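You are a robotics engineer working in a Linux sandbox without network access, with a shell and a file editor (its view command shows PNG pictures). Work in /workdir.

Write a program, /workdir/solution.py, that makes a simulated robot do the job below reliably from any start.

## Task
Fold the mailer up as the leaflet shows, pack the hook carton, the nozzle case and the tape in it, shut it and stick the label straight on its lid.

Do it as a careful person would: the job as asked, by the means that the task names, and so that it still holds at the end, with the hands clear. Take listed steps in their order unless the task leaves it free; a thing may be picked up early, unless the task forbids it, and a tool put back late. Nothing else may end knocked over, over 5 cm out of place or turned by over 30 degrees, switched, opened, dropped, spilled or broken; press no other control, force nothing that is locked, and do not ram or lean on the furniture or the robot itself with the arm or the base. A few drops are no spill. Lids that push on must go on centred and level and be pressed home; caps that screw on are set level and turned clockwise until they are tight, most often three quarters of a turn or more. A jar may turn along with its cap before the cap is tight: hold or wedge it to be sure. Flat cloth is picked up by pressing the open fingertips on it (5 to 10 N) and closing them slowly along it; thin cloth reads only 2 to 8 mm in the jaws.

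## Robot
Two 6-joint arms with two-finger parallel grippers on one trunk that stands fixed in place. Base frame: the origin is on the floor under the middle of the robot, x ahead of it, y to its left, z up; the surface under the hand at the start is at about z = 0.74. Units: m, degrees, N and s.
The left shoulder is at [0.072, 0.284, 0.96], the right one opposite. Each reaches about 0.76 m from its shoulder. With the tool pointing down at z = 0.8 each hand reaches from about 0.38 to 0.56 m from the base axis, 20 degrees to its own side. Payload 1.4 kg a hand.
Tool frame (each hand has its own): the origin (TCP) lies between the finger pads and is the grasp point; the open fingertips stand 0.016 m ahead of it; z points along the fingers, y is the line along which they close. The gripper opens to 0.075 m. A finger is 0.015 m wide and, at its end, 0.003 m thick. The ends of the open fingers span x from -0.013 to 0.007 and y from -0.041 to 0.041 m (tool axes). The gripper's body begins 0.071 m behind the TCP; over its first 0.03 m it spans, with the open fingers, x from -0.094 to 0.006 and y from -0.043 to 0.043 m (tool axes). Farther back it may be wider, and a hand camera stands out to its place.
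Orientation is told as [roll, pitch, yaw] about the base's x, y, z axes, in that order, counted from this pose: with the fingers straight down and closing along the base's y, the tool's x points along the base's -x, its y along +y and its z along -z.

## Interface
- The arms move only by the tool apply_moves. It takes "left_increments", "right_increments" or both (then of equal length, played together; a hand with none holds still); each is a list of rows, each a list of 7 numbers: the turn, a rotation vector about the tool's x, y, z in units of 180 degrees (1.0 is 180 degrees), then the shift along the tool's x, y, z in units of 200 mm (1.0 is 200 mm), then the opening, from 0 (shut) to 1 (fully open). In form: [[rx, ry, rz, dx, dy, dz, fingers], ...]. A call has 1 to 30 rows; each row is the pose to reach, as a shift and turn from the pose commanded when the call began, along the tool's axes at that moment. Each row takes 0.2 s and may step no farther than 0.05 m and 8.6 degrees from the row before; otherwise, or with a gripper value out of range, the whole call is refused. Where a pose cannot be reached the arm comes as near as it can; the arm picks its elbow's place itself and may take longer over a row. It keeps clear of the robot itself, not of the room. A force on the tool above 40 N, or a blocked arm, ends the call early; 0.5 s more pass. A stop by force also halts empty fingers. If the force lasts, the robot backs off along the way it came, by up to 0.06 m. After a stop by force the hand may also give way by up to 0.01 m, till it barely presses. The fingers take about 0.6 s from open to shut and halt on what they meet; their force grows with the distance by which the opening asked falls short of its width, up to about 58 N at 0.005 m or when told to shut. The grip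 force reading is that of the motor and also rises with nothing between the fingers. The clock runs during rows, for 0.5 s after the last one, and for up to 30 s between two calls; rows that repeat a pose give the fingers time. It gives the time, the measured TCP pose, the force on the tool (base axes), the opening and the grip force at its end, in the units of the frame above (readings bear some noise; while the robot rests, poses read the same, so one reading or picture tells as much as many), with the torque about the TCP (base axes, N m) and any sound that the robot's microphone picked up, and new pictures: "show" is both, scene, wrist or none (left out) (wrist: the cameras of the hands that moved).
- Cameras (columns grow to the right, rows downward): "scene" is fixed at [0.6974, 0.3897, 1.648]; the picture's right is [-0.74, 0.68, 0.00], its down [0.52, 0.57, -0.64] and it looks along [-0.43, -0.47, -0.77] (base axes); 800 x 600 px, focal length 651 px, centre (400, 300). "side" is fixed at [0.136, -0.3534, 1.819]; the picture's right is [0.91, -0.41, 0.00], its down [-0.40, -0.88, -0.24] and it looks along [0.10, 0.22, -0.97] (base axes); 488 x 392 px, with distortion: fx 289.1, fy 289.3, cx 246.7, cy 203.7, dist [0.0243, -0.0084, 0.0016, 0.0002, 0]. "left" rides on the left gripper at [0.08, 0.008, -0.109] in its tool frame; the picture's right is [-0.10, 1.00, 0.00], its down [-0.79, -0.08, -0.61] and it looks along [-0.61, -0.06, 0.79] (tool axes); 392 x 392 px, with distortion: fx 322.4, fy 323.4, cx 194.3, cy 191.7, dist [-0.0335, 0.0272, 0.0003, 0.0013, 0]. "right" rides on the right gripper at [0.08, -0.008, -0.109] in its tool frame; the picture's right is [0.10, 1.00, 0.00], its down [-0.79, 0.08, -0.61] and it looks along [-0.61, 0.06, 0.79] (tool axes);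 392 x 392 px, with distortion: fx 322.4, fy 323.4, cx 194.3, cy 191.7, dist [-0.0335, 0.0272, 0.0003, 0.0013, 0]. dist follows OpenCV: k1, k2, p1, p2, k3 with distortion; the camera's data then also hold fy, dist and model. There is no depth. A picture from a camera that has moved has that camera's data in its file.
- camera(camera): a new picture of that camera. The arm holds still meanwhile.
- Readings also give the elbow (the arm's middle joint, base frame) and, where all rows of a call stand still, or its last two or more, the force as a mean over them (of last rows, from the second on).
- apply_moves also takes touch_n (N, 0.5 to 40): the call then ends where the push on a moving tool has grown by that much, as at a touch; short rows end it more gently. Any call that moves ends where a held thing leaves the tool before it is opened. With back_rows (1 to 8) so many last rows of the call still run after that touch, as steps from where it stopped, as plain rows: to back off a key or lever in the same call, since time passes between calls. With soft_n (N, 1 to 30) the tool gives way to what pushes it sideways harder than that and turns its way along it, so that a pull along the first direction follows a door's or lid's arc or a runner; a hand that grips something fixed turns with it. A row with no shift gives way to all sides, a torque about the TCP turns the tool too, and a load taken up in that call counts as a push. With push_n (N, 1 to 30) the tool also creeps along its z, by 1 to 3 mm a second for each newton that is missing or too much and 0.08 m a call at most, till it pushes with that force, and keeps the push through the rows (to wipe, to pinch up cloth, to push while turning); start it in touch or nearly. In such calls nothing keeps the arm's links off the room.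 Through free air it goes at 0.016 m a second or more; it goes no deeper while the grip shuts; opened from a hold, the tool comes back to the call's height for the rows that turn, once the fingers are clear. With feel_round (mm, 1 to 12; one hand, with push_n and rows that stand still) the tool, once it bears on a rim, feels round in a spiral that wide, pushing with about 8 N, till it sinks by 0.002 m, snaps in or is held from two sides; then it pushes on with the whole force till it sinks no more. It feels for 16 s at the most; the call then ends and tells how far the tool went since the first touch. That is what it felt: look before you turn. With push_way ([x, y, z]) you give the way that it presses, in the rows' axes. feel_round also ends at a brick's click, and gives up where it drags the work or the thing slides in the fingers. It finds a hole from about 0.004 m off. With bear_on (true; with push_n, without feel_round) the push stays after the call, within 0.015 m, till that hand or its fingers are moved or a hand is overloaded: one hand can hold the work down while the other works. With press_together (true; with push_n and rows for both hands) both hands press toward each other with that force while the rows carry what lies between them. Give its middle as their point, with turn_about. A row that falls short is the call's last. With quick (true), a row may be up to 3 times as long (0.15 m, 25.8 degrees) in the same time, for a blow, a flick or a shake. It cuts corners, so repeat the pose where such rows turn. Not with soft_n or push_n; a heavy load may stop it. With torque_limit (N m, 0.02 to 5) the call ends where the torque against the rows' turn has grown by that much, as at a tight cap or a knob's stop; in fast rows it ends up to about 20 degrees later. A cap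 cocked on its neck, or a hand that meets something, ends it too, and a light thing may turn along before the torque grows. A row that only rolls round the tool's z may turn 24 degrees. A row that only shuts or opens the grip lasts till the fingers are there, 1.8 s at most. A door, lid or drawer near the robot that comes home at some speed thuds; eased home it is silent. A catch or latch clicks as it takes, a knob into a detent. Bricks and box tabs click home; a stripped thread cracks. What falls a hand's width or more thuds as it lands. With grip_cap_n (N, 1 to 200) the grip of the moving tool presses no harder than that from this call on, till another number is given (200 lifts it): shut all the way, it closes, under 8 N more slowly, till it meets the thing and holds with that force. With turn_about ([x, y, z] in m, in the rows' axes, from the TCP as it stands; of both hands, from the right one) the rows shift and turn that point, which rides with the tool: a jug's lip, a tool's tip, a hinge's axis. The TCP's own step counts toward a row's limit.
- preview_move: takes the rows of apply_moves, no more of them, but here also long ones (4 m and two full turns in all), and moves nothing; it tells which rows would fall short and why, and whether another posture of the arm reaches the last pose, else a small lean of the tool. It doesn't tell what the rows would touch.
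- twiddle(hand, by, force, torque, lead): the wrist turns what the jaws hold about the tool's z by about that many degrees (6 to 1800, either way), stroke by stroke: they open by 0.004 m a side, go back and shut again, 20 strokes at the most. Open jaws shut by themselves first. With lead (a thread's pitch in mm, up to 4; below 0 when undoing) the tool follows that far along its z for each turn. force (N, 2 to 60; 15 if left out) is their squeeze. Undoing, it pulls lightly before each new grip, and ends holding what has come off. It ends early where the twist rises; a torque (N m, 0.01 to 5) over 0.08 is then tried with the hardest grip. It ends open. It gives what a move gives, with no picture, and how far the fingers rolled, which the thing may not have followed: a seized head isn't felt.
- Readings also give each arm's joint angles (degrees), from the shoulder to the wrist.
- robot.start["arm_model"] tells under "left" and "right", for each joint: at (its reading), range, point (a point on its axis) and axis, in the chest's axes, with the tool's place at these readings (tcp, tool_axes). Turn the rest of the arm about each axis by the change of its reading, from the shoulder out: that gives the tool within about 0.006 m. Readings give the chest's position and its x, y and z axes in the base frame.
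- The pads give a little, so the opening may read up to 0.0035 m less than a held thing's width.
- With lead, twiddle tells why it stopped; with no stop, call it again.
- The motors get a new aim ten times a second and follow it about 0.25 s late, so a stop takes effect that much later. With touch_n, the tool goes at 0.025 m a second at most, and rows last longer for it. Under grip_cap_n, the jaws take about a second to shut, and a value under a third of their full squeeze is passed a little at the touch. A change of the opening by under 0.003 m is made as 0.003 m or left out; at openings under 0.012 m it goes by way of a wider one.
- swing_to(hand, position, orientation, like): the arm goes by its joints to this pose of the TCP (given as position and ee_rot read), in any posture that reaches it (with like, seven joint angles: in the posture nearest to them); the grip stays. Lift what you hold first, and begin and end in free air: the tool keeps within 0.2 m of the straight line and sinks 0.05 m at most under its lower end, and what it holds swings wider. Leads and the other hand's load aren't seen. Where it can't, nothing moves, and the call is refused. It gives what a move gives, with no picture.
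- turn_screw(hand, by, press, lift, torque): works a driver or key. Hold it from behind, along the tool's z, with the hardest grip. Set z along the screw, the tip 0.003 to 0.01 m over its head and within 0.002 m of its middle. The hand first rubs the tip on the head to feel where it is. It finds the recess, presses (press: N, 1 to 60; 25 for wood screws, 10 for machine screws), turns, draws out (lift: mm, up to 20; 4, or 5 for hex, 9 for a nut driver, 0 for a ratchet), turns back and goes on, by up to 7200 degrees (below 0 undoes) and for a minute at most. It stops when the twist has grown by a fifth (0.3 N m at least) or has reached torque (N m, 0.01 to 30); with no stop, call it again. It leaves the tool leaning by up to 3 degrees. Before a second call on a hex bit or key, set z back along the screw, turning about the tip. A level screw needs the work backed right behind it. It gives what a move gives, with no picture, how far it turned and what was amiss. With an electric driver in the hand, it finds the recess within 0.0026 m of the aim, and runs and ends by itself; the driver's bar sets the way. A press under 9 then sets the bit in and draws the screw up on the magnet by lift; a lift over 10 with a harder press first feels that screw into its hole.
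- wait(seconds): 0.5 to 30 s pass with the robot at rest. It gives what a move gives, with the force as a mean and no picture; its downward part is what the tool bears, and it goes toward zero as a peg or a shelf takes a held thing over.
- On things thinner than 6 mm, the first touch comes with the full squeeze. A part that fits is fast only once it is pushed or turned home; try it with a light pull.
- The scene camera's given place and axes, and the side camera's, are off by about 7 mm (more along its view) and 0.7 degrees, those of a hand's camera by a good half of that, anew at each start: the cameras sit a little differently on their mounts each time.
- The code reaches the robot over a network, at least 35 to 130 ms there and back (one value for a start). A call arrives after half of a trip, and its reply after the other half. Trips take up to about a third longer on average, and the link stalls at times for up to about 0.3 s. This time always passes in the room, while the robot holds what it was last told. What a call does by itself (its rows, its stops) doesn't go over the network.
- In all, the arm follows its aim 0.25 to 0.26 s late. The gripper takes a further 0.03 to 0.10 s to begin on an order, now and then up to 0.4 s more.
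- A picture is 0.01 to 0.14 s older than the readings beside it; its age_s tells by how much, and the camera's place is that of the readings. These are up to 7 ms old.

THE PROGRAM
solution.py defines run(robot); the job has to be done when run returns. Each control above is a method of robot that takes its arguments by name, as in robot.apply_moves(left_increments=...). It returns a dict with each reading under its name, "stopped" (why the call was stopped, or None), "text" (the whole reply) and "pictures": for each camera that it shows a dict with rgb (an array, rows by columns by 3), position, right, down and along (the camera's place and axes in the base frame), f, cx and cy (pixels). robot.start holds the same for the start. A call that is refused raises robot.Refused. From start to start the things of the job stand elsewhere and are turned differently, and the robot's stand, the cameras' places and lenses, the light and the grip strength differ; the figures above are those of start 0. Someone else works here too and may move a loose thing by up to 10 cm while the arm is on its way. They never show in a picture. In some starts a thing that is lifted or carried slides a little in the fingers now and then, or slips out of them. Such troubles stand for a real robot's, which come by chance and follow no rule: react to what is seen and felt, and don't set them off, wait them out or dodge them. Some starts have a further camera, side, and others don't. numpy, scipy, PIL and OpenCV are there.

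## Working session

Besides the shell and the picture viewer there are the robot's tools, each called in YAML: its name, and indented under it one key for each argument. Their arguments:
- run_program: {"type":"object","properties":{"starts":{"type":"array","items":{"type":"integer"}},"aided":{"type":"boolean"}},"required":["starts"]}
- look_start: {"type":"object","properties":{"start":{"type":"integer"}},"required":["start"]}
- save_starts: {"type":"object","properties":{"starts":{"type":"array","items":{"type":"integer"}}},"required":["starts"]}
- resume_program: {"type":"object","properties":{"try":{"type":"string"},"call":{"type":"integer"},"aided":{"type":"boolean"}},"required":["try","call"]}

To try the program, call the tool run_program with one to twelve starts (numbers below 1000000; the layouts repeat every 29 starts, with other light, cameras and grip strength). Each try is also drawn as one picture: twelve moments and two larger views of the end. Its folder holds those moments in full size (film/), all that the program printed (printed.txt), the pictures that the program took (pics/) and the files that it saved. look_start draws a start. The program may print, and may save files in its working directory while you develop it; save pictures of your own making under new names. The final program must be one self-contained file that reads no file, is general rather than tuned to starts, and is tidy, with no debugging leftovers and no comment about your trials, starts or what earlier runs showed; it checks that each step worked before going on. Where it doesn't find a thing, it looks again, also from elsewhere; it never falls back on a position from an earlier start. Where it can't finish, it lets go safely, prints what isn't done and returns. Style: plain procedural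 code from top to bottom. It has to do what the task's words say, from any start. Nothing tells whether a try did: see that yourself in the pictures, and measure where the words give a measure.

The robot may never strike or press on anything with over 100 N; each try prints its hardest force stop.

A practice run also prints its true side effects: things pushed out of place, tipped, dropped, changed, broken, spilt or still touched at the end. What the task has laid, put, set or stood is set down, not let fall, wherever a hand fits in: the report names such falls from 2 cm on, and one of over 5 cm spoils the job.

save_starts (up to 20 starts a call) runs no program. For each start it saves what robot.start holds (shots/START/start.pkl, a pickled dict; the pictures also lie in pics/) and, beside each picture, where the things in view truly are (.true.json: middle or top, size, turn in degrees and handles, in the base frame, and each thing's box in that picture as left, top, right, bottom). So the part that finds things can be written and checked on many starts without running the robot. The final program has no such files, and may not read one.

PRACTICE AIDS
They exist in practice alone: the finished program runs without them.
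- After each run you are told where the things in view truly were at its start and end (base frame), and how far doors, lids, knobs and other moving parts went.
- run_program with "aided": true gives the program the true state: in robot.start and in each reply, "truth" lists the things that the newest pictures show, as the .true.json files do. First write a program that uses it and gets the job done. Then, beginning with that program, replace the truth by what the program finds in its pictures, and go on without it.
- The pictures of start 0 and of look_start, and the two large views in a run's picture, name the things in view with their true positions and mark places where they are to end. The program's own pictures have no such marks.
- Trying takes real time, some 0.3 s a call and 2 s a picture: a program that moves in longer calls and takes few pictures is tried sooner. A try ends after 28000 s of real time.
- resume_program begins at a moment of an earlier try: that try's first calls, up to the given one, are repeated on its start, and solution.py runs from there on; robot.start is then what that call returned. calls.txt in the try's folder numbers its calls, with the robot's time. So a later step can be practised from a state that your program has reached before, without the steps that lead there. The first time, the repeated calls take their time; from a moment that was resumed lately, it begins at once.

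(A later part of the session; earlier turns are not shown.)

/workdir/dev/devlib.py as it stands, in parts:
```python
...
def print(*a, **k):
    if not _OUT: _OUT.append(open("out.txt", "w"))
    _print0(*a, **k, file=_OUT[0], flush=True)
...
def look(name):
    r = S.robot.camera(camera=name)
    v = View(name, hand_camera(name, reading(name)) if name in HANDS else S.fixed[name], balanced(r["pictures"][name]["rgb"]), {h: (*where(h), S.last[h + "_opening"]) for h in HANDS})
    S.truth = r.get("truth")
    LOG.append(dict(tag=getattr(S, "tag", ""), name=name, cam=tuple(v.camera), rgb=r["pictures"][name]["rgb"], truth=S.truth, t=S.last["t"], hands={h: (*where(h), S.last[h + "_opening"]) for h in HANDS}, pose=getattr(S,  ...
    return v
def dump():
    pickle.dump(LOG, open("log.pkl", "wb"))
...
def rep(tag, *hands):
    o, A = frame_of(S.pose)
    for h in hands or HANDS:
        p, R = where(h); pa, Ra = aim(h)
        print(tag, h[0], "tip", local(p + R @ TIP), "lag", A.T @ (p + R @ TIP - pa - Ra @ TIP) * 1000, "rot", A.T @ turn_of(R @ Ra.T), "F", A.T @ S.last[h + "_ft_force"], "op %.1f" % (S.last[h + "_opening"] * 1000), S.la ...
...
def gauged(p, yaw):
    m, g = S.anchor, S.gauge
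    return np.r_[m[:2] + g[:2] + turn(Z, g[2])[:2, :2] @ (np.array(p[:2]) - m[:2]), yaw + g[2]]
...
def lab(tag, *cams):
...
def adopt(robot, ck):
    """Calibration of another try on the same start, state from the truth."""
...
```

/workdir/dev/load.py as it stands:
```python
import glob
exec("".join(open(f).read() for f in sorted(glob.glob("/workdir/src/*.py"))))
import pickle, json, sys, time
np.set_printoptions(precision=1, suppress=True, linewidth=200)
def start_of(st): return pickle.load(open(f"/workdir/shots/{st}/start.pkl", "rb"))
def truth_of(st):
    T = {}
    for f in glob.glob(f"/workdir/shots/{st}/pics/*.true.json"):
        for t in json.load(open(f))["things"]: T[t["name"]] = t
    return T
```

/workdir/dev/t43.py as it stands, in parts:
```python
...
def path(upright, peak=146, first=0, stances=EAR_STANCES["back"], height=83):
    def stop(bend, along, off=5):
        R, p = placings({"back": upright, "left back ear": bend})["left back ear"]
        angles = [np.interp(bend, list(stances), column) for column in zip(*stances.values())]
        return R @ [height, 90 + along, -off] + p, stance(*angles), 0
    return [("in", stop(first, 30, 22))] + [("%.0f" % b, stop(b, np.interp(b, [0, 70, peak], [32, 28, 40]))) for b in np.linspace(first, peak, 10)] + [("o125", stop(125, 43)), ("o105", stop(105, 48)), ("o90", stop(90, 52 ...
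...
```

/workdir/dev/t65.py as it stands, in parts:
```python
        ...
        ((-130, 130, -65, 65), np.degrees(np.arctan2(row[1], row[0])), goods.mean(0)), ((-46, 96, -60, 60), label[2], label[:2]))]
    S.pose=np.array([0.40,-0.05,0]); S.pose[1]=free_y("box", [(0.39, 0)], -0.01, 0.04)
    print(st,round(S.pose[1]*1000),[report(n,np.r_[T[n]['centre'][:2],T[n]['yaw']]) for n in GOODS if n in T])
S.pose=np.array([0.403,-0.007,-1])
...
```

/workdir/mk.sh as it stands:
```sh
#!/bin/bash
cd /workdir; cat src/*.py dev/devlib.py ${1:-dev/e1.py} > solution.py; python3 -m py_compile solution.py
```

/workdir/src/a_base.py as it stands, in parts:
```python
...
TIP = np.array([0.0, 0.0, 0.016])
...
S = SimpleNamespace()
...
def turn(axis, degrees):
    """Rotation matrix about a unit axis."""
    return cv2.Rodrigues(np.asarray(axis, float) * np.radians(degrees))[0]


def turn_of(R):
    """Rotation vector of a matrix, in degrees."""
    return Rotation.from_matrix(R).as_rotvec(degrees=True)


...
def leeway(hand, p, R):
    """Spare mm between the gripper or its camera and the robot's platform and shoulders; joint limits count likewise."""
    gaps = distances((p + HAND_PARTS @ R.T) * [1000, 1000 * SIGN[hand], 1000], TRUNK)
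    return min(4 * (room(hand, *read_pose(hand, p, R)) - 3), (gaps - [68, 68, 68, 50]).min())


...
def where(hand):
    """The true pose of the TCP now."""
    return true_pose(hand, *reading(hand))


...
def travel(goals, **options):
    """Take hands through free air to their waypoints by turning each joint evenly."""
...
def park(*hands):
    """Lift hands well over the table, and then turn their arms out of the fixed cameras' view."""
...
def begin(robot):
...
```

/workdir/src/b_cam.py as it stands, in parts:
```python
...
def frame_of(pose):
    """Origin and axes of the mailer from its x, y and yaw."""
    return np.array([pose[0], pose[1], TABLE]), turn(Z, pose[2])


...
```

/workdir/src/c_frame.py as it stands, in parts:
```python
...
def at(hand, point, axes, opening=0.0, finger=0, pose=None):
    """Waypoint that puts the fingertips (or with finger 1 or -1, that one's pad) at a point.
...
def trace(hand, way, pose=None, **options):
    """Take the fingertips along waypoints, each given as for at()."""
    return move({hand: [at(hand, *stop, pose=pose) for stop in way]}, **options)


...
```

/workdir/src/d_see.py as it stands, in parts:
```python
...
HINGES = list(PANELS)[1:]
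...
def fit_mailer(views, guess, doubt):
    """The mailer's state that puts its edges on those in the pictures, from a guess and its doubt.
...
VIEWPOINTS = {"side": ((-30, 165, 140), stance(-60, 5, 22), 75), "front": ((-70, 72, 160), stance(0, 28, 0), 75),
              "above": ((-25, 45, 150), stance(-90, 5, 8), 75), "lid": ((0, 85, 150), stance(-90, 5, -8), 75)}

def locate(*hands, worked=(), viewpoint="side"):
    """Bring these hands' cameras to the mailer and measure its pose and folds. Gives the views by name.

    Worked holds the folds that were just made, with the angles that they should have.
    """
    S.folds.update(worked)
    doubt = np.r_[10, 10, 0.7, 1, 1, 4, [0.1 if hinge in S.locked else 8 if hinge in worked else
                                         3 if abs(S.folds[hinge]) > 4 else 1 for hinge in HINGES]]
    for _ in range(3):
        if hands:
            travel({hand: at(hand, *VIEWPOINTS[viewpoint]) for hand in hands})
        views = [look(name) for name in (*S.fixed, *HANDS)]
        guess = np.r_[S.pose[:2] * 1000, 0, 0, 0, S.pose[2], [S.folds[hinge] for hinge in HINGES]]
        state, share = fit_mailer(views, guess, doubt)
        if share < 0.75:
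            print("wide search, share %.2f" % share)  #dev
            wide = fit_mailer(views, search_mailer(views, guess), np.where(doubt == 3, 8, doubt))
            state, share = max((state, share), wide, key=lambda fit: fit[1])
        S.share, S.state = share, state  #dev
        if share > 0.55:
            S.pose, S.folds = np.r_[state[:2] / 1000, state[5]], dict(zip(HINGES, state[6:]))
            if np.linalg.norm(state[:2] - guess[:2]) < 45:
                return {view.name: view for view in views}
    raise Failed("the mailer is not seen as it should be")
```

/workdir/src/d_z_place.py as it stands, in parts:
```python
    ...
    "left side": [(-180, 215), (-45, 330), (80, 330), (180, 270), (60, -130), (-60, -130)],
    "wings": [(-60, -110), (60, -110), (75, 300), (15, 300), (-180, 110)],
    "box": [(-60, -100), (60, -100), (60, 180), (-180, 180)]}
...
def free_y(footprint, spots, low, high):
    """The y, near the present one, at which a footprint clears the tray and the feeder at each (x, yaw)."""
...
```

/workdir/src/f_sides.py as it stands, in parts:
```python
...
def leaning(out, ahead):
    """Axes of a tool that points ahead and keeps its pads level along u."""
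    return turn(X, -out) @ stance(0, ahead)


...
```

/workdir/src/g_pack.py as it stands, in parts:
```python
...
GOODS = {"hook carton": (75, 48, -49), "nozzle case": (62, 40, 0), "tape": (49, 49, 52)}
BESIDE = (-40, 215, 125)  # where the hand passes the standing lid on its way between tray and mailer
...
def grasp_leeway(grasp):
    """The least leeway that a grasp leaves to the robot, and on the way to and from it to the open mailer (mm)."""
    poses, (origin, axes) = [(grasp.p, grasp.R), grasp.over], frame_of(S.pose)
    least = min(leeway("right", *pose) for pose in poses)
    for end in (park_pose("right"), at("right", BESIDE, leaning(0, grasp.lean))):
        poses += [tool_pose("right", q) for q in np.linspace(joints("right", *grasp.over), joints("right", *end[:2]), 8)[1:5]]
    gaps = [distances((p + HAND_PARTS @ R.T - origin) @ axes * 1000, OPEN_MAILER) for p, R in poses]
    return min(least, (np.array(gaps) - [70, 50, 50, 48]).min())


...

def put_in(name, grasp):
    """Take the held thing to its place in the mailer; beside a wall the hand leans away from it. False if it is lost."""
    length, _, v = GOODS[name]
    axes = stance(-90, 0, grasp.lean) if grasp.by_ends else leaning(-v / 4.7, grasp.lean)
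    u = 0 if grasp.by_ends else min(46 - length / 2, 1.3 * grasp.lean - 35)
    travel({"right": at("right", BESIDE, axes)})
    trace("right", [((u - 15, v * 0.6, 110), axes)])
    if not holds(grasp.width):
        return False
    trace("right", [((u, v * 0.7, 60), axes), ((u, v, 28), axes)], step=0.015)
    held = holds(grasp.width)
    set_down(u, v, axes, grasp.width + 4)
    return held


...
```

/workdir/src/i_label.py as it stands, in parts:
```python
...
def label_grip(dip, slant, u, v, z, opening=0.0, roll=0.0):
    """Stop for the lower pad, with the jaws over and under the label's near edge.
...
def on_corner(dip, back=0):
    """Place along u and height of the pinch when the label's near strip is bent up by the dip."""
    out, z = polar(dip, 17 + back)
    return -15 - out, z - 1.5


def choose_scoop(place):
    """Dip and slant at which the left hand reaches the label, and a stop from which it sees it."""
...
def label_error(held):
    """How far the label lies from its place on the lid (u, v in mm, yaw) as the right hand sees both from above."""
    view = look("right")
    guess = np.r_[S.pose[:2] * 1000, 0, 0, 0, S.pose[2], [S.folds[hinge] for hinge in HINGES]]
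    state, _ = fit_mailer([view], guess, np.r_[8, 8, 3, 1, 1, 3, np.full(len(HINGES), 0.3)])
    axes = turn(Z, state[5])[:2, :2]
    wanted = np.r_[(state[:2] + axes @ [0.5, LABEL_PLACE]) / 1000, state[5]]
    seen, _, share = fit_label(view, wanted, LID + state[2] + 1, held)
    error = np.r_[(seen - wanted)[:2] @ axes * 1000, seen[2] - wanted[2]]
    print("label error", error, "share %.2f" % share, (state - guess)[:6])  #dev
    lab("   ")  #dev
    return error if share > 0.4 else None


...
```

```bash
cd /workdir && cat > /tmp/p.py <<'EOF'
import sys; sys.path.insert(0,'dev'); from sub import sub
sub('d_z_place.py', '''    "wings": [''', '''    "packing": [(-60, -100), (0, -235), (120, -235), (60, 180), (-180, 180)],
    "wings": [''')
sub('f_sides.py', '''free_y("box", [(0.39, 0)], -0.01, 0.04)''', '''free_y("packing", [(0.39, 0)], -0.01, 0.035)''')
EOF
python3 /tmp/p.py; sed -i 's/free_y("box", \[(0.39, 0)\], -0.01, 0.04)/free_y("packing", [(0.39, 0)], -0.01, 0.035)/; /^S.pose=np.array(\[0.403/,$d' dev/t65.py; sed -i 's/print(st,round(S.pose\[1\]\*1000),/print(st,round(S.pose[1]*1000),"feeder gap",round(1000*gap_between(np.array(FOOTPRINTS["box"])\/1000+S.pose[:2],S.obstacles[1])),/' dev/t65.py; cat >> dev/t65.py <<'EOF'
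for y in (-0.01,0.02,0.035,0.05):
  for x in (0.39,0.405):
    S.pose=np.array([x,y,0]); out=[]
    for name in GOODS:
      length,_,v=GOODS[name]
      for lean in (24,32,40,48):
        axes=leaning(-v/4.7,lean); u=min(46 - length / 2, 1.3 * lean - 35)
        out.append(round(min(leeway('right',*at('right',p,axes)[:2]) for p in ((u,v,18),(u-15,v*0.6,115),BESIDE))))
    print(x,y,out,round(leeway('right',*at('right',*VIEWPOINTS['above'])[:2])),round(leeway('left',*at('left',(-14,90,48),leaning(0,48))[:2])),round(leeway('left',*at('left',*VIEWPOINTS['side'])[:2])))
EOF
python3 dev/t65.py
```

```text
0 -10 feeder gap 41 ['32/23/sk0/0.0s', '32/50/sk0/0.0s', '32/62/sk0/0.0s']
1 -10 feeder gap 52 ['32/112/sk0/0.0s', '32/82/sk0/0.0s', '32/70/sk0/0.0s']
2 -10 feeder gap 10 ['32/44/sk0/0.0s', '32/79/sk0/0.0s', '32/46/sk0/0.0s']
3 15 feeder gap 77 ['32/120/sk0/0.0s', '32/98/sk0/0.0s', '32/79/sk0/0.0s']
4 15 feeder gap 99 ['32/32/sk0/0.0s', '32/26/sk0/0.0s', '32/18/sk0/0.0s']
5 35 feeder gap 113 ['32/82/sk0/0.0s', '32/75/sk0/0.0s', '32/48/sk0/0.0s']
6 10 feeder gap 82 ['32/35/sk0/0.0s', '32/87/sk0/0.0s', '32/6/sk0/0.1s']
7 -10 feeder gap 126 ['32/3/sk0/0.0s', '32E/71/sk0/0.1s', '32/33/sk0/0.0s']
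8 -10 feeder gap 64 ['32/14/sk0/0.0s', '32/111/sk0/0.0s', '32/68/sk0/0.0s']
9 -10 feeder gap 142 ['32/69/sk0/0.0s', '32/83/sk0/0.0s', '32/95/sk0/0.0s']
10 -10 feeder gap 28 ['32/10/sk0/0.0s', '32E/85/sk0/0.1s', '40/6/sk0/0.1s']
11 30 feeder gap 152 ['32/31/sk0/0.0s', '32/76/sk0/0.0s', '32/30/sk0/0.0s']
12 -10 feeder gap 56 ['0/20/sk0/0.3s', '32E/32/sk0/0.1s', '32/3/sk0/0.1s']
13 -10 feeder gap 10 ['32/22/sk0/0.0s', '32/38/sk0/0.0s', '32/49/sk0/0.0s']
14 35 feeder gap 151 ['32/87/sk0/0.0s', '32/73/sk0/0.0s', '32/56/sk0/0.0s']
15 -10 feeder gap 30 ['32/18/sk0/0.0s', '32/13/sk0/0.0s', '32/61/sk0/0.0s']
16 35 feeder gap 82 ['32/74/sk0/0.0s', '32/92/sk0/0.0s', '32/110/sk0/0.0s']
17 35 feeder gap 168 ['32/34/sk0/0.0s', '32/58/sk0/0.0s', '32/80/sk0/0.0s']
18 35 feeder gap 133 ['32/50/sk0/0.0s', '32/27/sk0/0.0s', '32/70/sk0/0.0s']
19 35 feeder gap 101 ['32/18/sk0/0.0s', '32/37/sk0/0.0s', '32/15/sk0/0.0s']
20 -10 feeder gap 63 ['32/17/sk0/0.0s', '32/36/sk0/0.0s', '32/19/sk0/0.1s']
21 -10 feeder gap 35 ['32/27/sk0/0.0s', '32/97/sk0/0.0s', '32/76/sk0/0.0s']
22 30 feeder gap 196 ['32/5/sk22/0.2s', '32/27/sk0/0.0s', '32/76/sk0/0.0s']
23 20 feeder gap 135 ['32/15/sk0/0.0s', '32/69/sk0/0.0s', '32/64/sk0/0.0s']
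24 -10 feeder gap 126 ['32/95/sk0/0.0s', '32/14/sk0/0.0s', '32/83/sk0/0.0s']
25 -10 feeder gap 139 ['32/88/sk0/0.0s', '32/10/sk0/0.0s', '32/12/sk0/0.1s']
26 35 feeder gap 93 ['32/104/sk0/0.0s', '32/101/sk0/0.0s', '32/93/sk0/0.0s']
27 35 feeder gap 103 ['32/100/sk0/0.0s', '32/84/sk0/0.0s', '32/71/sk0/0.0s']
28 35 feeder gap 97 ['32/27/sk12/0.1s', '32/17/sk0/0.0s', '32/55/sk0/0.0s']
0.39 -0.01 [67, 59, 44, 25, 67, 61, 45, 25, 67, 65, 44, 24] 117 28 156
0.405 -0.01 [82, 74, 54, 36, 82, 75, 55, 36, 82, 74, 54, 36] 112 43 157
0.39 0.02 [67, 65, 44, 25, 67, 65, 45, 25, 67, 65, 44, 24] 109 28 155
0.405 0.02 [82, 74, 54, 36, 82, 75, 55, 36, 82, 74, 54, 36] 103 43 151
0.39 0.035 [67, 65, 44, 25, 67, 65, 45, 25, 67, 65, 44, 24] 103 28 151
0.405 0.035 [82, 74, 54, 36, 82, 75, 55, 36, 82, 74, 54, 36] 97 43 148
0.39 0.05 [67, 65, 44, 25, 67, 65, 45, 25, 67, 65, 44, 24] 97 28 147
0.405 0.05 [82, 74, 54, 36, 82, 75, 55, 36, 82, 74, 54, 36] 91 43 144
```

```bash
cd /workdir && sed -i 's/\[70, 50, 50, 48\]/[70, 50, 50, 44]/' src/g_pack.py; grep -l "seen_inside" runs/*/out.txt | wc -l; grep -h "seen_inside" runs/*/out.txt | awk '{for(i=1;i<=NF;i++) if($i=="moved"){a=$(i+1);b=$(i+2); if(a*a+b*b>100) print}}' | cut -c1-120 | head; grep -A1 "wide search" runs/1[2-5]*/out.txt | grep -v "^--" | cut -c1-150 | head -30; grep -h "close look" runs/1[2-5]*/out.txt | python3 -c "
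import sys,re
for l in sys.stdin:
    v=re.findall(r'-?\d+\.?\d*',l)
    if len(v)>2 and abs(float(v[1]))+abs(float(v[2]))>35: print(l.strip())" | head -20
```

```text
37
seen_inside:2 c469 t611 (385 -30 2) moved -3 -12 1 err [-0.8 -0.9 -0.3] tilt 0.6 sh 0.99 
seen_inside:2 c413 t554 (387 -19 -0) moved -2 -14 1 err [-0.2  1.7 -0. ] tilt 0.8 sh 0.97 
runs/124_start31/out.txt:wide search, share 0.21
runs/124_start31/out.txt-close:7 c595 t832 (451 6 -27) moved -2 96 -8 err [ 0.7 -1.5 -0.4] tilt 0.4 sh 0.91 front=104/89 lid=44/44 flap=101/74
runs/124_start35/out.txt:wide search, share 0.07
runs/124_start35/out.txt-label:8 c702 t922 (404 2 -24) moved -36 65 -6 err [-0.5 -1.  -0.7] tilt 0.1 sh 0.85 lid=98/83 flap=76/96 RW=83/89 RT=81/93 RI
runs/130_start126/out.txt:wide search, share 0.16
runs/130_start126/out.txt:wide search, share 0.16
runs/130_start126/out.txt:wide search, share 0.16
runs/130_start126/out.txt-close:9 c671 t864 (393 -91 -18) moved 0 0 0 err [  80.6 -167.6   52.8] tilt 0.1 sh 0.27 lid=90/-6 flap=89/60 RW=89/11
runs/130_start143/out.txt:wide search, share 0.61
runs/130_start143/out.txt-lock_sides:9 c351 t465 (401 -17 -0) moved 3 -2 0 err [ 0.6 -3.1  0.1] tilt 0.7 sh 0.84 LFE=83 LBE=76 LT=9
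runs/140_start153/out.txt:wide search, share 0.74
runs/140_start153/out.txt-take_ear:5 c110 t126 (346 -50 -1) moved -9 -6 -1 err [-8.7 -6.3 -1. ] tilt 0.2 sh 0.74 
runs/140_start153/out.txt:wide search, share 0.66
runs/140_start153/out.txt-take_ear:7 c121 t138 (347 -49 -1) moved 2 1 0 err [-7.1 -5.6 -0.8] tilt 0.3 sh 0.66 
runs/146_start145/out.txt:wide search, share 0.16
runs/146_start145/out.txt-run:10 c665 t880 (460 -93 -15) moved 42 0 3 err [-0.8  1.   0.4] tilt 0.1 sh 0.97 lid=28/28 flap=80/77 RW=86/86
runs/150_start1029/out.txt:wide search, share 0.74
runs/150_start1029/out.txt-raise_front_wall:7 c243 t293 (380 101 8) moved -10 11 8 err [ 8.8 -3.2 -2.7] tilt 0.5 sh 0.74 front=89/89 back=74 RFE=11/4 
close look 0.83 [17. 22.  5.]
```

```bash
cd /workdir && cat > /tmp/p.py <<'EOF'
import sys; sys.path.insert(0,'dev'); from sub import sub
sub('d_see.py', '''        guess = np.r_[S.pose[:2] * 1000, 0, 0, 0, S.pose[2], [S.folds[hinge] for hinge in HINGES]]
''', '''        guess = last_state()
''')
sub('d_see.py', '''def locate(*hands,''', '''def last_state():
    return np.r_[S.pose[:2] * 1000, 0, 0, 0, S.pose[2], [S.folds[hinge] for hinge in HINGES]]


def locate(*hands,''')
sub('i_label.py', '''    view = look("right")
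    guess = np.r_[S.pose[:2] * 1000, 0, 0, 0, S.pose[2], [S.folds[hinge] for hinge in HINGES]]
''', '''    view, guess = look("right"), last_state()
''')
sub('g_pack.py', '''def put_in(name, grasp):''', '''def follow_mailer():
    """Have the left hand measure the mailer anew, unless the fixed cameras show that it is still in its place."""
    state, share = fit_mailer([look(name) for name in S.fixed], last_state(), np.r_[10, 10, 0.7, 1, 1, 4, np.ones(len(HINGES))])
    print("follow %.2f" % share, (state - last_state())[:6])  #dev
    if share < 0.7 or np.abs(state - last_state())[:6].max() > 6:
        locate("left")
        park("left")


def put_in(name, grasp):''')
sub('g_pack.py', '''    travel({"right": at("right", BESIDE, axes)})
''', '''    travel({"right": at("right", BESIDE, axes)})
    follow_mailer()
''')
EOF
python3 /tmp/p.py; cat > dev/t66.py <<'EOF'
exec(open('dev/load.py').read())
class R0: pass
for st in range(29):
    r=R0(); r.start=start_of(st); begin(r); T=truth_of(st)
    label=np.r_[T['label']['centre'][:2],T['label']['yaw']+90]
    d,s,_=choose_scoop(label); print(st,label*[1000,1000,1],d,s,end=" | ")
EOF
python3 dev/t66.py; echo; grep -H "^label .* level" runs/*/out.txt | awk '$(NF-1)>45{print $1,$(NF-1),$NF}' | sort -u | tr '\n' ';'
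cat > dev/e7.py <<'EOF'
def run(robot):
    try:
        adopt(robot, "154_start178/ck_6.pkl")
        lab("gripped", "left", "scene", "side")
        place = gauged([0.286, 0.363], 11); level = 74.5
        p, R = where("left"); o, A = frame_of(place)
        best = min(((d, s) for d in (35, 45, 55, 65) for s in (20, 30, 38, 45)), key=lambda c: np.linalg.norm(turn_of(A @ label_grip(*c, 0, 0, 0)[1] @ R.T)))
        dip, slant = best; u, z = on_corner(dip)
        print(best, "tip", A.T @ (p + R @ TIP - o) * 1000, "wanted", (u, 40, z + level), turn_of(A @ label_grip(*best, 0, 0, 0)[1] @ R.T))
        def stop(u, v, z, opening=0.0, roll=0.0):
            return label_grip(dip, slant, u, v, level + z, opening, roll)
        S.opening["left"] = 0
        for roll, line in ((8, 28), (16, 25), (24, 15), (24, -10), (24, -50), (24, -85), (24, -120), (24, -150)):
            trace("left", [stop(*([0, line, 0] + turn(X, roll) @ [u, 40 - line, z]), roll=roll)], place, step=0.005, swing=3)
            rep("%d %d" % (roll, line), "left"); lab("   ", "left", "side")
    except Exception:
        import traceback; print(traceback.format_exc())
    finally: dump()
EOF
./mk.sh dev/e7.py
```

```text
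0 [340. 284.  -8.] 35 25 | 1 [423. 315. -27.] 35 20 | 2 [363. 265. -17.] 35 20 | 3 [387. 372. -30.] 35 20 | 4 [286. 362.  11.] 55 45 | 5 [369. 402.  -9.] 35 20 | 6 [386. 368. -26.] 35 20 | 7 [419. 359.   4.] 35 20 | 8 [407. 303.  14.] 35 25 | 9 [523. 370.  -2.] 35 20 | 10 [461. 259. -11.] 35 20 | 11 [305. 425.  -2.] 35 20 | 12 [334. 300.  25.] 65 30 | 13 [415. 241.   1.] 35 20 | 14 [444. 428.   3.] 35 20 | 15 [442. 261.  -3.] 35 20 | 16 [538. 352.   7.] 35 20 | 17 [444. 465. -21.] 35 20 | 18 [450. 412.   6.] 35 20 | 19 [382. 388.  -8.] 35 20 | 20 [330. 310. -11.] 35 25 | 21 [331. 307. -32.] 35 20 | 22 [414. 471.  -5.] 35 20 | 23 [335. 407.  19.] 35 30 | 24 [428. 386. -24.] 35 20 | 25 [370. 380.  -7.] 35 20 | 26 [461. 378.  15.] 35 20 | 27 [332. 389.  -7.] 35 20 | 28 [349. 374.   2.] 35 20 | 
runs/120_start33/out.txt:label 65 45;runs/120_start41/out.txt:label 65 30;runs/154_start178/out.txt:label 65 45;
```

resume_program:
  try: "152_start178"
  call: 600
  aided: true

```text
start 178: the program ran to its end; ended at 794 s after 31 calls; force stops 1, the hardest at 44 N; side effects: order label is still touched; picture: runs/156_start178/film.png
truly, at the start (base frame, m): mailer middle [0.266, -0.078, 0.741], turned -96.0 degrees; hook carton middle [0.383, -0.309, 0.752], turned -15.0 degrees; mailer inside top [0.27, -0.079, 0.743], turned -96.0 degrees; nozzle case middle [0.358, -0.384, 0.752], turned -25.0 degrees; tape middle [0.332, -0.46, 0.752], turned 161.0 degrees; label middle [0.286, 0.363, 0.815], turned -79.0 degrees; mailer left outer wall middle [0.279, 0.047, 0.741], turned to -0.0 degrees (shut 90.0, open 0.0); mailer left back ear middle [0.362, 0.027, 0.741], turned to 0.0 degrees (shut 90.0, open 0.0); mailer left wall top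 middle [0.282, 0.083, 0.741], turned to 0.0 degrees (shut 90.0, open 0.0); mailer left front ear middle [0.193, 0.043, 0.741], turned to -0.0 degrees (shut 90.0, open 0.0); mailer back wall middle [0.352, -0.087, 0.741], turned to -0.0 degrees (shut 90.0, open 0.0); mailer front wall middle [0.18, -0.07, 0.741], turned to 0.0 degrees (shut 90.0, open 0.0); mailer left inner wall middle [0.286, 0.118, 0.741], turned to 0.0 degrees (shut 90.0, open 0.0); mailer left lid wing middle [0.447, 0.011, 0.741], turned to 0.0 degrees (shut 90.0, open 0.0); mailer lid middle [0.437, -0.095, 0.741], turned to -0.0 degrees (shut 90.0, open 0.0); mailer right outer wall middle [0.254, -0.204, 0.741], turned to -0.0 degrees (shut 90.0, open 0.0)
truly, at the end (base frame, m): label middle [0.289, 0.35, 0.863], turned -79.0 degrees; label feeder middle [0.323, 0.37, 0.777], turned -79.0 degrees; order tray middle [0.358, -0.384, 0.746], turned -19.0 degrees; mailer right wall top middle [0.393, -0.105, 0.806], turned to 92.9 degrees (shut 90.0, open 0.0); mailer right outer wall middle [0.392, -0.108, 0.774], turned to 89.6 degrees (shut 90.0, open 0.0); mailer right inner wall middle [0.394, -0.102, 0.774], turned to 86.4 degrees (shut 90.0, open 0.0); mailer left wall top middle [0.443, 0.068, 0.807], turned to 81.3 degrees (shut 90.0, open 0.0); mailer left outer wall middle [0.444, 0.071, 0.774], turned to 89.6 degrees (shut 90.0, open 0.0); mailer lid middle [0.418, -0.019, 0.804], turned to 91.4 degrees (shut 90.0, open 0.0); mailer front wall middle [0.366, -0.003, 0.774], turned to 89.2 degrees (shut 90.0, open 0.0)
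truly, parts that move: mailer left outer wall turns from 90 (shut) to 0 (open) degrees: -0 at the start, -0 to 92.6 on the way, 89.6 at the end; mailer left back ear turns from 90 (shut) to 0 (open) degrees: 0 at the start, -1.3 to 141.1 on the way, 89.5 at the end; mailer left wall top turns from 90 (shut) to 0 (open) degrees: 0 at the start, 0 to 99.2 on the way, 81.3 at the end; mailer left front ear turns from 90 (shut) to 0 (open) degrees: -0 at the start, -0 to 141.3 on the way, 89.5 at the end; mailer back wall turns from 90 (shut) to 0 (open) degrees: -0 at the start, -0 to 139.5 on the way, 91.2 at the end; mailer front wall turns from 90 (shut) to 0 (open) degrees: 0 at the start, -0.3 to 113.5 on the way, 89.2 at the end; mailer left inner wall turns from 90 (shut) to 0 (open) degrees: 0 at the start, 0 to 109.4 on the way, 98 at the end; mailer left lid wing turns from 90 (shut) to 0 (open) degrees: 0 at the start, 0 to 156.9 on the way, 89.1 at the end
```

```bash
cd /workdir; cat runs/156_start178/out.txt | cut -c1-250; cat dev/show.py; python3 dev/show.py 156_start178 "(4,6,11,12,15,16,19,20,21,22)" 380 4
```

```text
adopt TRUE (array([418., -19., 741.]), -16.0, 0) FW=89 LFE=90 LIW=98 LOW=90 LWT=81 L=91 RBE=90 RFE=90 RIW=86 RLW=89 ROW=90 RWT=93 TF=88
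adopted l tip [-272.9  352.4   93.5] lag [-0. -0. -0.] rot [0. 0. 0.] F [-3.1  3.8  4.6] op 0.0 
adopted r tip [ -20.4 -385.7  215.2] lag [-0. -0.  0.] rot [0. 0. 0.] F [-0.4  0.5  0.2] op 74.7 
gripped ([0.29, 0.363, 0.829], -79.0, 0, [0.814, 0.843])
(65, 45) tip [-25.   38.2  93.5] wanted (np.float64(-22.18451044959189), 40, np.float64(89.90723237962305)) [ 1.6 -0.6  0.2]
8 28 l tip [-271.4  351.8   93.4] lag [-1.2 -1.4  2. ] rot [-0.9 -0.4  0.7] F [-10.4   7.5  11.1] op 0.0 
    ([0.29, 0.36, 0.829], -81.0, 0, [0.815, 0.843])
16 25 l tip [-268.8  351.4   93. ] lag [ 0.2  0.4 -0.4] rot [-0.2 -0.7  1.4] F [-10.    7.1  10.4] op 0.0 
    ([0.29, 0.359, 0.83], -82.0, 0, [0.815, 0.845])
24 15 l tip [-267.   348.8   97.1] lag [ 0.3  1.  -1.7] rot [ 0.4 -0.4  1.1] F [-6.1  5.5  8.5] op 0.0 
    ([0.29, 0.359, 0.833], -82.0, 0, [0.815, 0.85])
24 -10 l tip [-266.7  347.   102.6] lag [-0.3  1.1 -6.3] rot [ 1.2 -0.1  0.5] F [-1.9  0.2 -1.3] op 0.0 
    ([0.29, 0.359, 0.835], -82.0, 6, [0.815, 0.855])
24 -50 l tip [-264.4  344.3  118.5] lag [ 0.4  1.6 -6.7] rot [ 1.6 -0.3  0.2] F [-0.1  1.3 -1.6] op 0.0 
    ([0.293, 0.357, 0.843], -79.0, 21, [0.815, 0.871])
24 -85 l tip [-263.7  340.9  132.3] lag [-0.3  0.8 -7.1] rot [ 1.6 -0.3  0.1] F [-0.4  0.5 -1.4] op 0.0 
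    ([0.293, 0.355, 0.85], -76.0, 34, [0.815, 0.885])
24 -120 l tip [-262.2  337.7  147.1] lag [-0.1  0.4 -6.6] rot [ 1.6 -0.3  0.1] F [ 0.2  1.2 -1.6] op 0.0 
    ([0.292, 0.352, 0.857], -77.0, 46, [0.815, 0.9])
24 -150 l tip [-260.6  335.5  158.8] lag [ 0.2  0.4 -7.1] rot [ 1.7 -0.3  0.2] F [-0.   0.1 -0.7] op 0.0 
    ([0.289, 0.35, 0.863], -79.0, 56, [0.815, 0.912])
import sys, pickle, cv2, numpy as np, glob
run = (glob.glob(f"/workdir/runs/{sys.argv[1]}") + sorted(glob.glob(f"/workdir/runs/{sys.argv[1]}_*")))[0]
L = pickle.load(open(run + "/log.pkl", "rb"))
if len(sys.argv) == 2:
    print([(i, e["tag"], e["name"]) for i, e in enumerate(L)]); sys.exit()
idx = eval("list(" + sys.argv[2] + ")") if sys.argv[2] != "all" else range(len(L))
size = int(sys.argv[3]) if len(sys.argv) > 3 else 392
cols = int(sys.argv[4]) if len(sys.argv) > 4 else 4
sys.path.insert(0, "/workdir/dev"); exec(open("/workdir/dev/load.py").read())
ims = []
for i in idx:
    e = L[i]; im = e["rgb"][..., ::-1]
    if e["name"] in ("scene", "side"):
        cam = Camera(*e["cam"]); c = np.array([e["pose"][0] + 0.02, e["pose"][1], 0.8]); q = project(cam, c)
        r = cam.focal[0] * 0.22 / np.linalg.norm(c - cam.p)
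        M = np.array([[size / 2 / r, 0, size / 2 - q[0] * size / 2 / r], [0, size / 2 / r, size / 2 - q[1] * size / 2 / r]])
        im = cv2.warpAffine(im, M, (size, size), flags=cv2.INTER_CUBIC)
    else: im = cv2.resize(im[::-1, ::-1], (size, size), interpolation=cv2.INTER_CUBIC)
    im = np.ascontiguousarray(im); cv2.putText(im, f"{i % len(L)} {e['tag']} {e['name']}", (3, 14), 0, 0.5, (0, 0, 255), 1); ims.append(im)
while len(ims) % cols and len(ims) > cols: ims.append(ims[0] * 0)
cv2.imwrite("/workdir/v/a.png", np.vstack([np.hstack(ims[i:i + cols]) for i in range(0, len(ims), cols)]))
```

View /workdir/v/a.png

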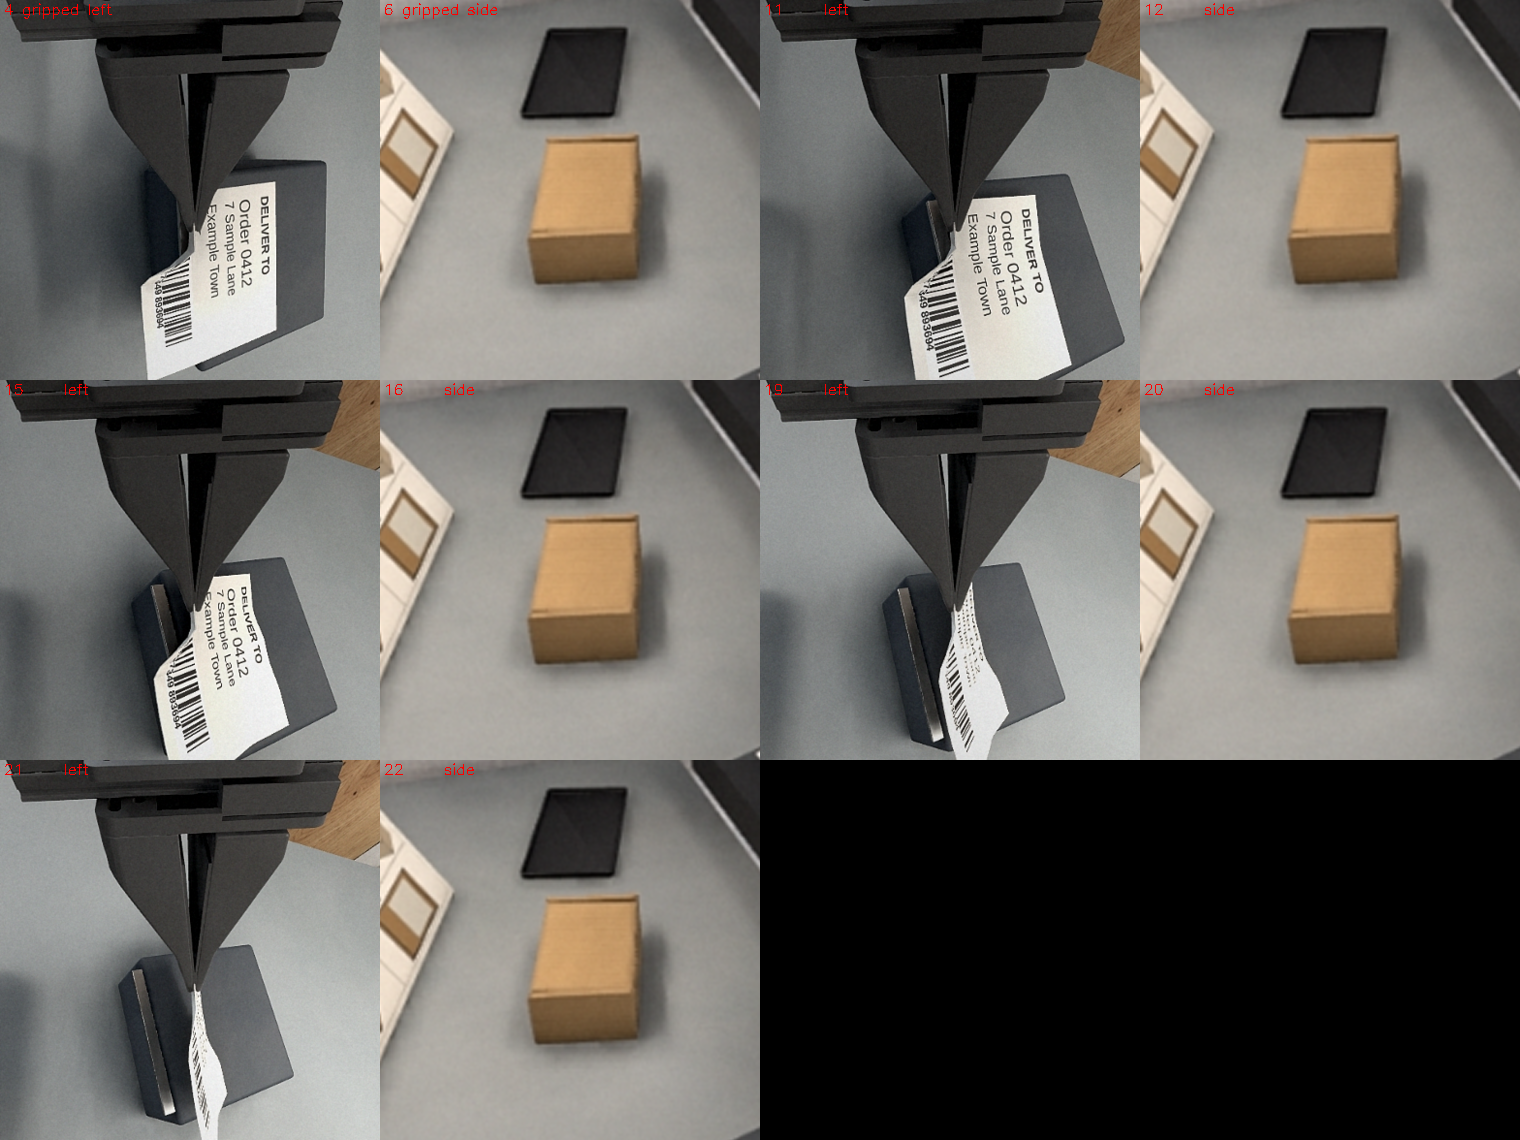

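```bash
cd /workdir && sed -n 610,630p runs/154_start178/calls.txt | awk '{printf "%s:%.1f:%s ", $1,$2-p,substr($4,1,3); p=$2}'; echo; sed -n 591,608p runs/152_start178/calls.txt | awk '{printf "%s:%.1f:%s ", $1,$2-p,substr($4,1,3); p=$2}'; echo; grep -h "^off" runs/1[2-5]*/out.txt | cut -c1-100 | tail -20; grep -B3 -A3 "left the tool" runs/1[2-5]*/out.txt | grep -i "off\|shut (" | head; python3 dev/show.py 156_start178 "(0,5)" 700 2; python3 - <<'EOF'
from PIL import Image
Image.open('/workdir/runs/152_start178/film.png').crop((0,400,1280,1000)).save('/workdir/v/a.png')
EOF
```

```text
610:791.5:cam 611:2.9:app 612:0.0:cam 613:0.1:cam 614:3.2:app 615:4.0:app 616:0.1:cam 617:1.7:app 618:1.5:app 619:2.0:app 620:1.5:app 621:0.1:cam 622:5.5:app 623:0.1:cam 624:0.0:cam 625:3.2:app 626:2.3:app 627:0.1:cam 628:1.3:app 629:0.1:cam 630:1.1:app 
591:768.7:cam 592:3.2:app 593:0.1:cam 594:0.0:cam 595:4.1:app 596:0.1:cam 597:1.4:app 598:0.7:app 599:3.0:app 600:1.5:app 601:5.6:app 602:3.0:app 603:2.3:app 604:0.0:cam 605:1.4:app 606:3.9:app 607:0.1:cam 608:0.0:cam 
off ([0.438, 0.256, 0.862], -96.0, 49, [0.815, 0.909])
off ([0.533, 0.345, 0.863], -86.0, 50, [0.815, 0.911])
off ([0.436, 0.46, 0.863], -115.0, 50, [0.815, 0.911])
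off ([0.445, 0.405, 0.863], -87.0, 49, [0.815, 0.91])
off ([0.375, 0.384, 0.863], -101.0, 50, [0.815, 0.912])
off ([0.324, 0.305, 0.864], -103.0, 52, [0.815, 0.914])
off ([0.364, 0.376, 0.863], -101.0, 50, [0.815, 0.911])
off ([0.342, 0.366, 0.863], -92.0, 50, [0.815, 0.911])
off ([0.329, 0.277, 0.862], -101.0, 49, [0.815, 0.91])
off ([0.418, 0.382, 0.863], -117.0, 50, [0.815, 0.911])
off ([0.362, 0.397, 0.863], -103.0, 50, [0.815, 0.911])
off ([0.44, 0.421, 0.863], -89.0, 49, [0.815, 0.91])
off ([0.362, 0.398, 0.863], -102.0, 50, [0.815, 0.911])
off ([0.408, 0.232, 0.862], -91.0, 49, [0.815, 0.91])
off ([0.332, 0.277, 0.861], -101.0, 47, [0.815, 0.907])
off ([0.405, 0.296, 0.864], -77.0, 52, [0.815, 0.914])
off ([0.378, 0.37, 0.863], -123.0, 50, [0.815, 0.911])
off ([0.288, 0.354, 0.865], -76.0, 55, [0.815, 0.916])
off ([0.374, 0.366, 0.863], -120.0, 50, [0.815, 0.911])
off ([0.453, 0.254, 0.862], -103.0, 48, [0.815, 0.909])
```

View /workdir/v/a.png

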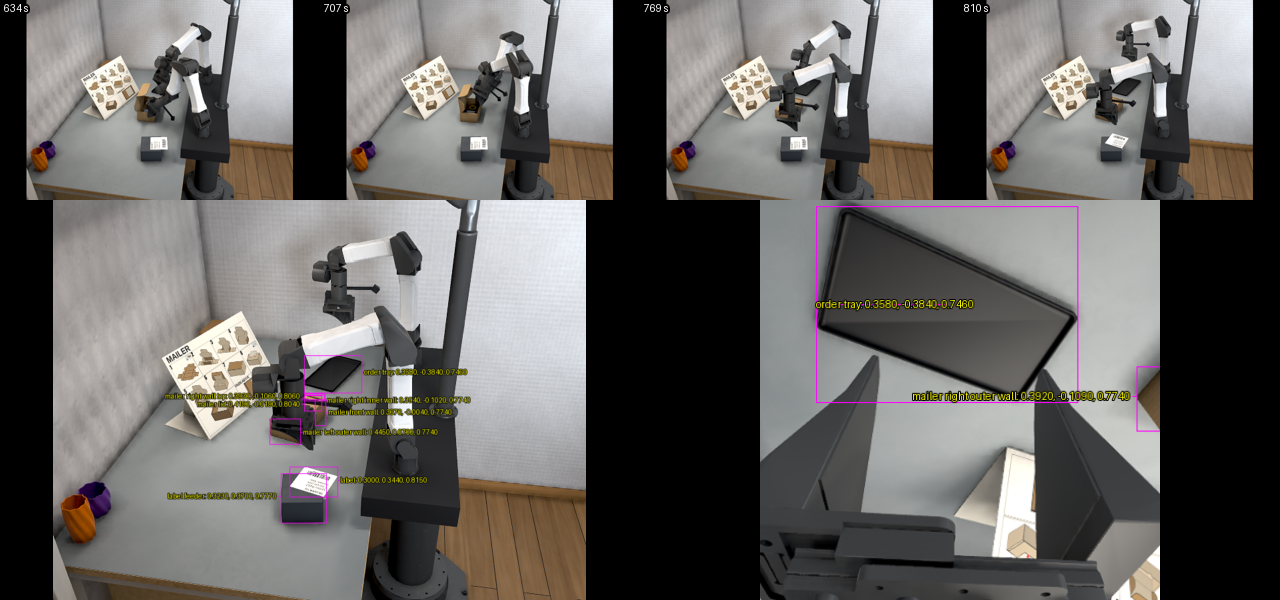

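```bash
cd /workdir && cat > dev/e7.py <<'EOF'
def run(robot):
    try:
        adopt(robot, "154_start178/ck_6.pkl")
        place = gauged([0.286, 0.363], 11); level = 74.5
        dip, slant = 65, 45; u, z = on_corner(dip)
        def stop(u, v, z, opening=0.0, roll=0.0):
            return label_grip(dip, slant, u, v, level + z, opening, roll)
        S.opening["left"] = 0
        way = [stop(*([0, line, 0] + turn(X, roll) @ [u, 40 - line, z]), roll=roll) for roll, line in ((8, 28), (16, 25), (24, 15), (24, -10), (24, -50), (24, -150))]
        trace("left", way, place, step=0.005, swing=3); lab("off", "left", "scene")
        for line in (-175, -200, -225, -250, -280):
            trace("left", [stop(*([0, line, 0] + turn(X, 24) @ [u, 40 - line, z]), roll=24)], place, step=0.005, swing=3)
            rep("%d" % line, "left"); lab("   ", "left", "scene")
    except Exception:
        import traceback; print(traceback.format_exc())
    finally: dump()
EOF
./mk.sh dev/e7.py
```

```text
(no output)
```

resume_program:
  try: "152_start178"
  call: 600
  aided: true

```text
start 178: the program ran to its end; ended at 795 s after 22 calls; force stops 0; side effects: order label is still touched; picture: runs/157_start178/film.png
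truly, at the start (base frame, m): mailer middle [0.266, -0.078, 0.741], turned -96.0 degrees; hook carton middle [0.383, -0.309, 0.752], turned -15.0 degrees; mailer inside top [0.27, -0.079, 0.743], turned -96.0 degrees; nozzle case middle [0.358, -0.384, 0.752], turned -25.0 degrees; tape middle [0.332, -0.46, 0.752], turned 161.0 degrees; label middle [0.286, 0.363, 0.815], turned -79.0 degrees; mailer left outer wall middle [0.279, 0.047, 0.741], turned to -0.0 degrees (shut 90.0, open 0.0); mailer left back ear middle [0.362, 0.027, 0.741], turned to 0.0 degrees (shut 90.0, open 0.0); mailer left wall top middle [0.282, 0.083, 0.741], turned to 0.0 degrees (shut 90.0, open 0.0); mailer left front ear middle [0.193, 0.043, 0.741], turned to -0.0 degrees (shut 90.0, open 0.0); mailer back wall middle [0.352, -0.087, 0.741], turned to -0.0 degrees (shut 90.0, open 0.0); mailer front wall middle [0.18, -0.07, 0.741], turned to 0.0 degrees (shut 90.0, open 0.0); mailer left inner wall middle [0.286, 0.118, 0.741], turned to 0.0 degrees (shut 90.0, open 0.0); mailer left lid wing middle [0.447, 0.011, 0.741], turned to 0.0 degrees (shut 90.0, open 0.0); mailer lid middle [0.437, -0.095, 0.741], turned to -0.0 degrees (shut 90.0, open 0.0); mailer right outer wall middle [0.254, -0.204, 0.741], turned to -0.0 degrees (shut 90.0, open 0.0)
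truly, at the end (base frame, m): label middle [0.275, 0.343, 0.904], turned -83.0 degrees; label feeder middle [0.323, 0.37, 0.777], turned -79.0 degrees; order tray middle [0.358, -0.384, 0.746], turned -19.0 degrees; mailer right wall top middle [0.393, -0.105, 0.806], turned to 92.9 degrees (shut 90.0, open 0.0); mailer right outer wall middle [0.392, -0.108, 0.774], turned to 89.6 degrees (shut 90.0, open 0.0); mailer right inner wall middle [0.394, -0.102, 0.774], turned to 86.4 degrees (shut 90.0, open 0.0); mailer left wall top middle [0.443, 0.068, 0.807], turned to 81.3 degrees (shut 90.0, open 0.0); mailer left outer wall middle [0.444, 0.071, 0.774], turned to 89.6 degrees (shut 90.0, open 0.0); mailer lid middle [0.418, -0.019, 0.804], turned to 91.4 degrees (shut 90.0, open 0.0); mailer front wall middle [0.366, -0.003, 0.774], turned to 89.2 degrees (shut 90.0, open 0.0)
truly, parts that move: mailer left outer wall turns from 90 (shut) to 0 (open) degrees: -0 at the start, -0 to 89.6 on the way, 89.6 at the end; mailer left back ear turns from 90 (shut) to 0 (open) degrees: 0 at the start, 0 to 0 on the way, 0 at the end; mailer left wall top turns from 90 (shut) to 0 (open) degrees: 0 at the start, 0 to 81.3 on the way, 81.3 at the end; mailer left front ear turns from 90 (shut) to 0 (open) degrees: -0 at the start, -0 to -0 on the way, -0 at the end; mailer back wall turns from 90 (shut) to 0 (open) degrees: -0 at the start, -0 to -0 on the way, -0 at the end; mailer front wall turns from 90 (shut) to 0 (open) degrees: 0 at the start, 0 to 89.2 on the way, 89.2 at the end; mailer left inner wall turns from 90 (shut) to 0 (open) degrees: 0 at the start, 0 to 0 on the way, 0 at the end; mailer left lid wing turns from 90 (shut) to 0 (open) degrees: 0 at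 the start, 0 to 0 on the way, 0 at the end
```

```bash
cd /workdir; cat runs/157_start178/out.txt | cut -c1-200
```

```text
adopt TRUE None FW=89 LOW=90 LWT=81 L=91 RIW=86 ROW=90 RWT=93
adopted l tip [-273.3  352.    93.5] lag [-0. -0. -0.] rot [0. 0. 0.] F [-3.1  3.8  4.6] op 0.0 
adopted r tip [ -20.  -385.8  215.2] lag [-0. -0.  0.] rot [0. 0. 0.] F [-0.4  0.5  0.2] op 74.7 
off ([0.293, 0.356, 0.863], -74.0, 51, [0.815, 0.91])
-175 l tip [-261.3  333.2  167.9] lag [-1.1  0.4 -8.1] rot [ 1.5  0.  -0.2] F [-1.6  0.4 -2. ] op 0.0 
    ([0.288, 0.354, 0.868], -76.0, 58, [0.815, 0.92])
-200 l tip [-261.   331.6  178.4] lag [-1.8  0.7 -7.8] rot [ 1.5  0.1 -0.1] F [0.5 1.2 0.2] op 0.0 
    ([0.279, 0.352, 0.873], -81.0, 69, [0.815, 0.931])
-225 l tip [-259.2  329.1  188.4] lag [-1.   0.1 -7.9] rot [ 1.5 -0.  -0.1] F [-1.3  1.1 -1.2] op 0.0 
    ([0.276, 0.349, 0.882], -83.0, 73, [0.822, 0.941])
-250 l tip [-258.2  326.8  199.2] lag [-1.  -0.3 -7.3] rot [ 1.5  0.  -0.1] F [-0.6 -0.3 -2. ] op 0.0 
    ([0.276, 0.346, 0.892], -83.0, 73, [0.833, 0.952])
-280 l tip [-257.4  323.9  211.3] lag [-1.4 -0.8 -7.5] rot [ 1.5  0.  -0.1] F [-0.6  0.8 -1.2] op 0.0 
    ([0.275, 0.343, 0.904], -83.0, 73, [0.845, 0.964])
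```

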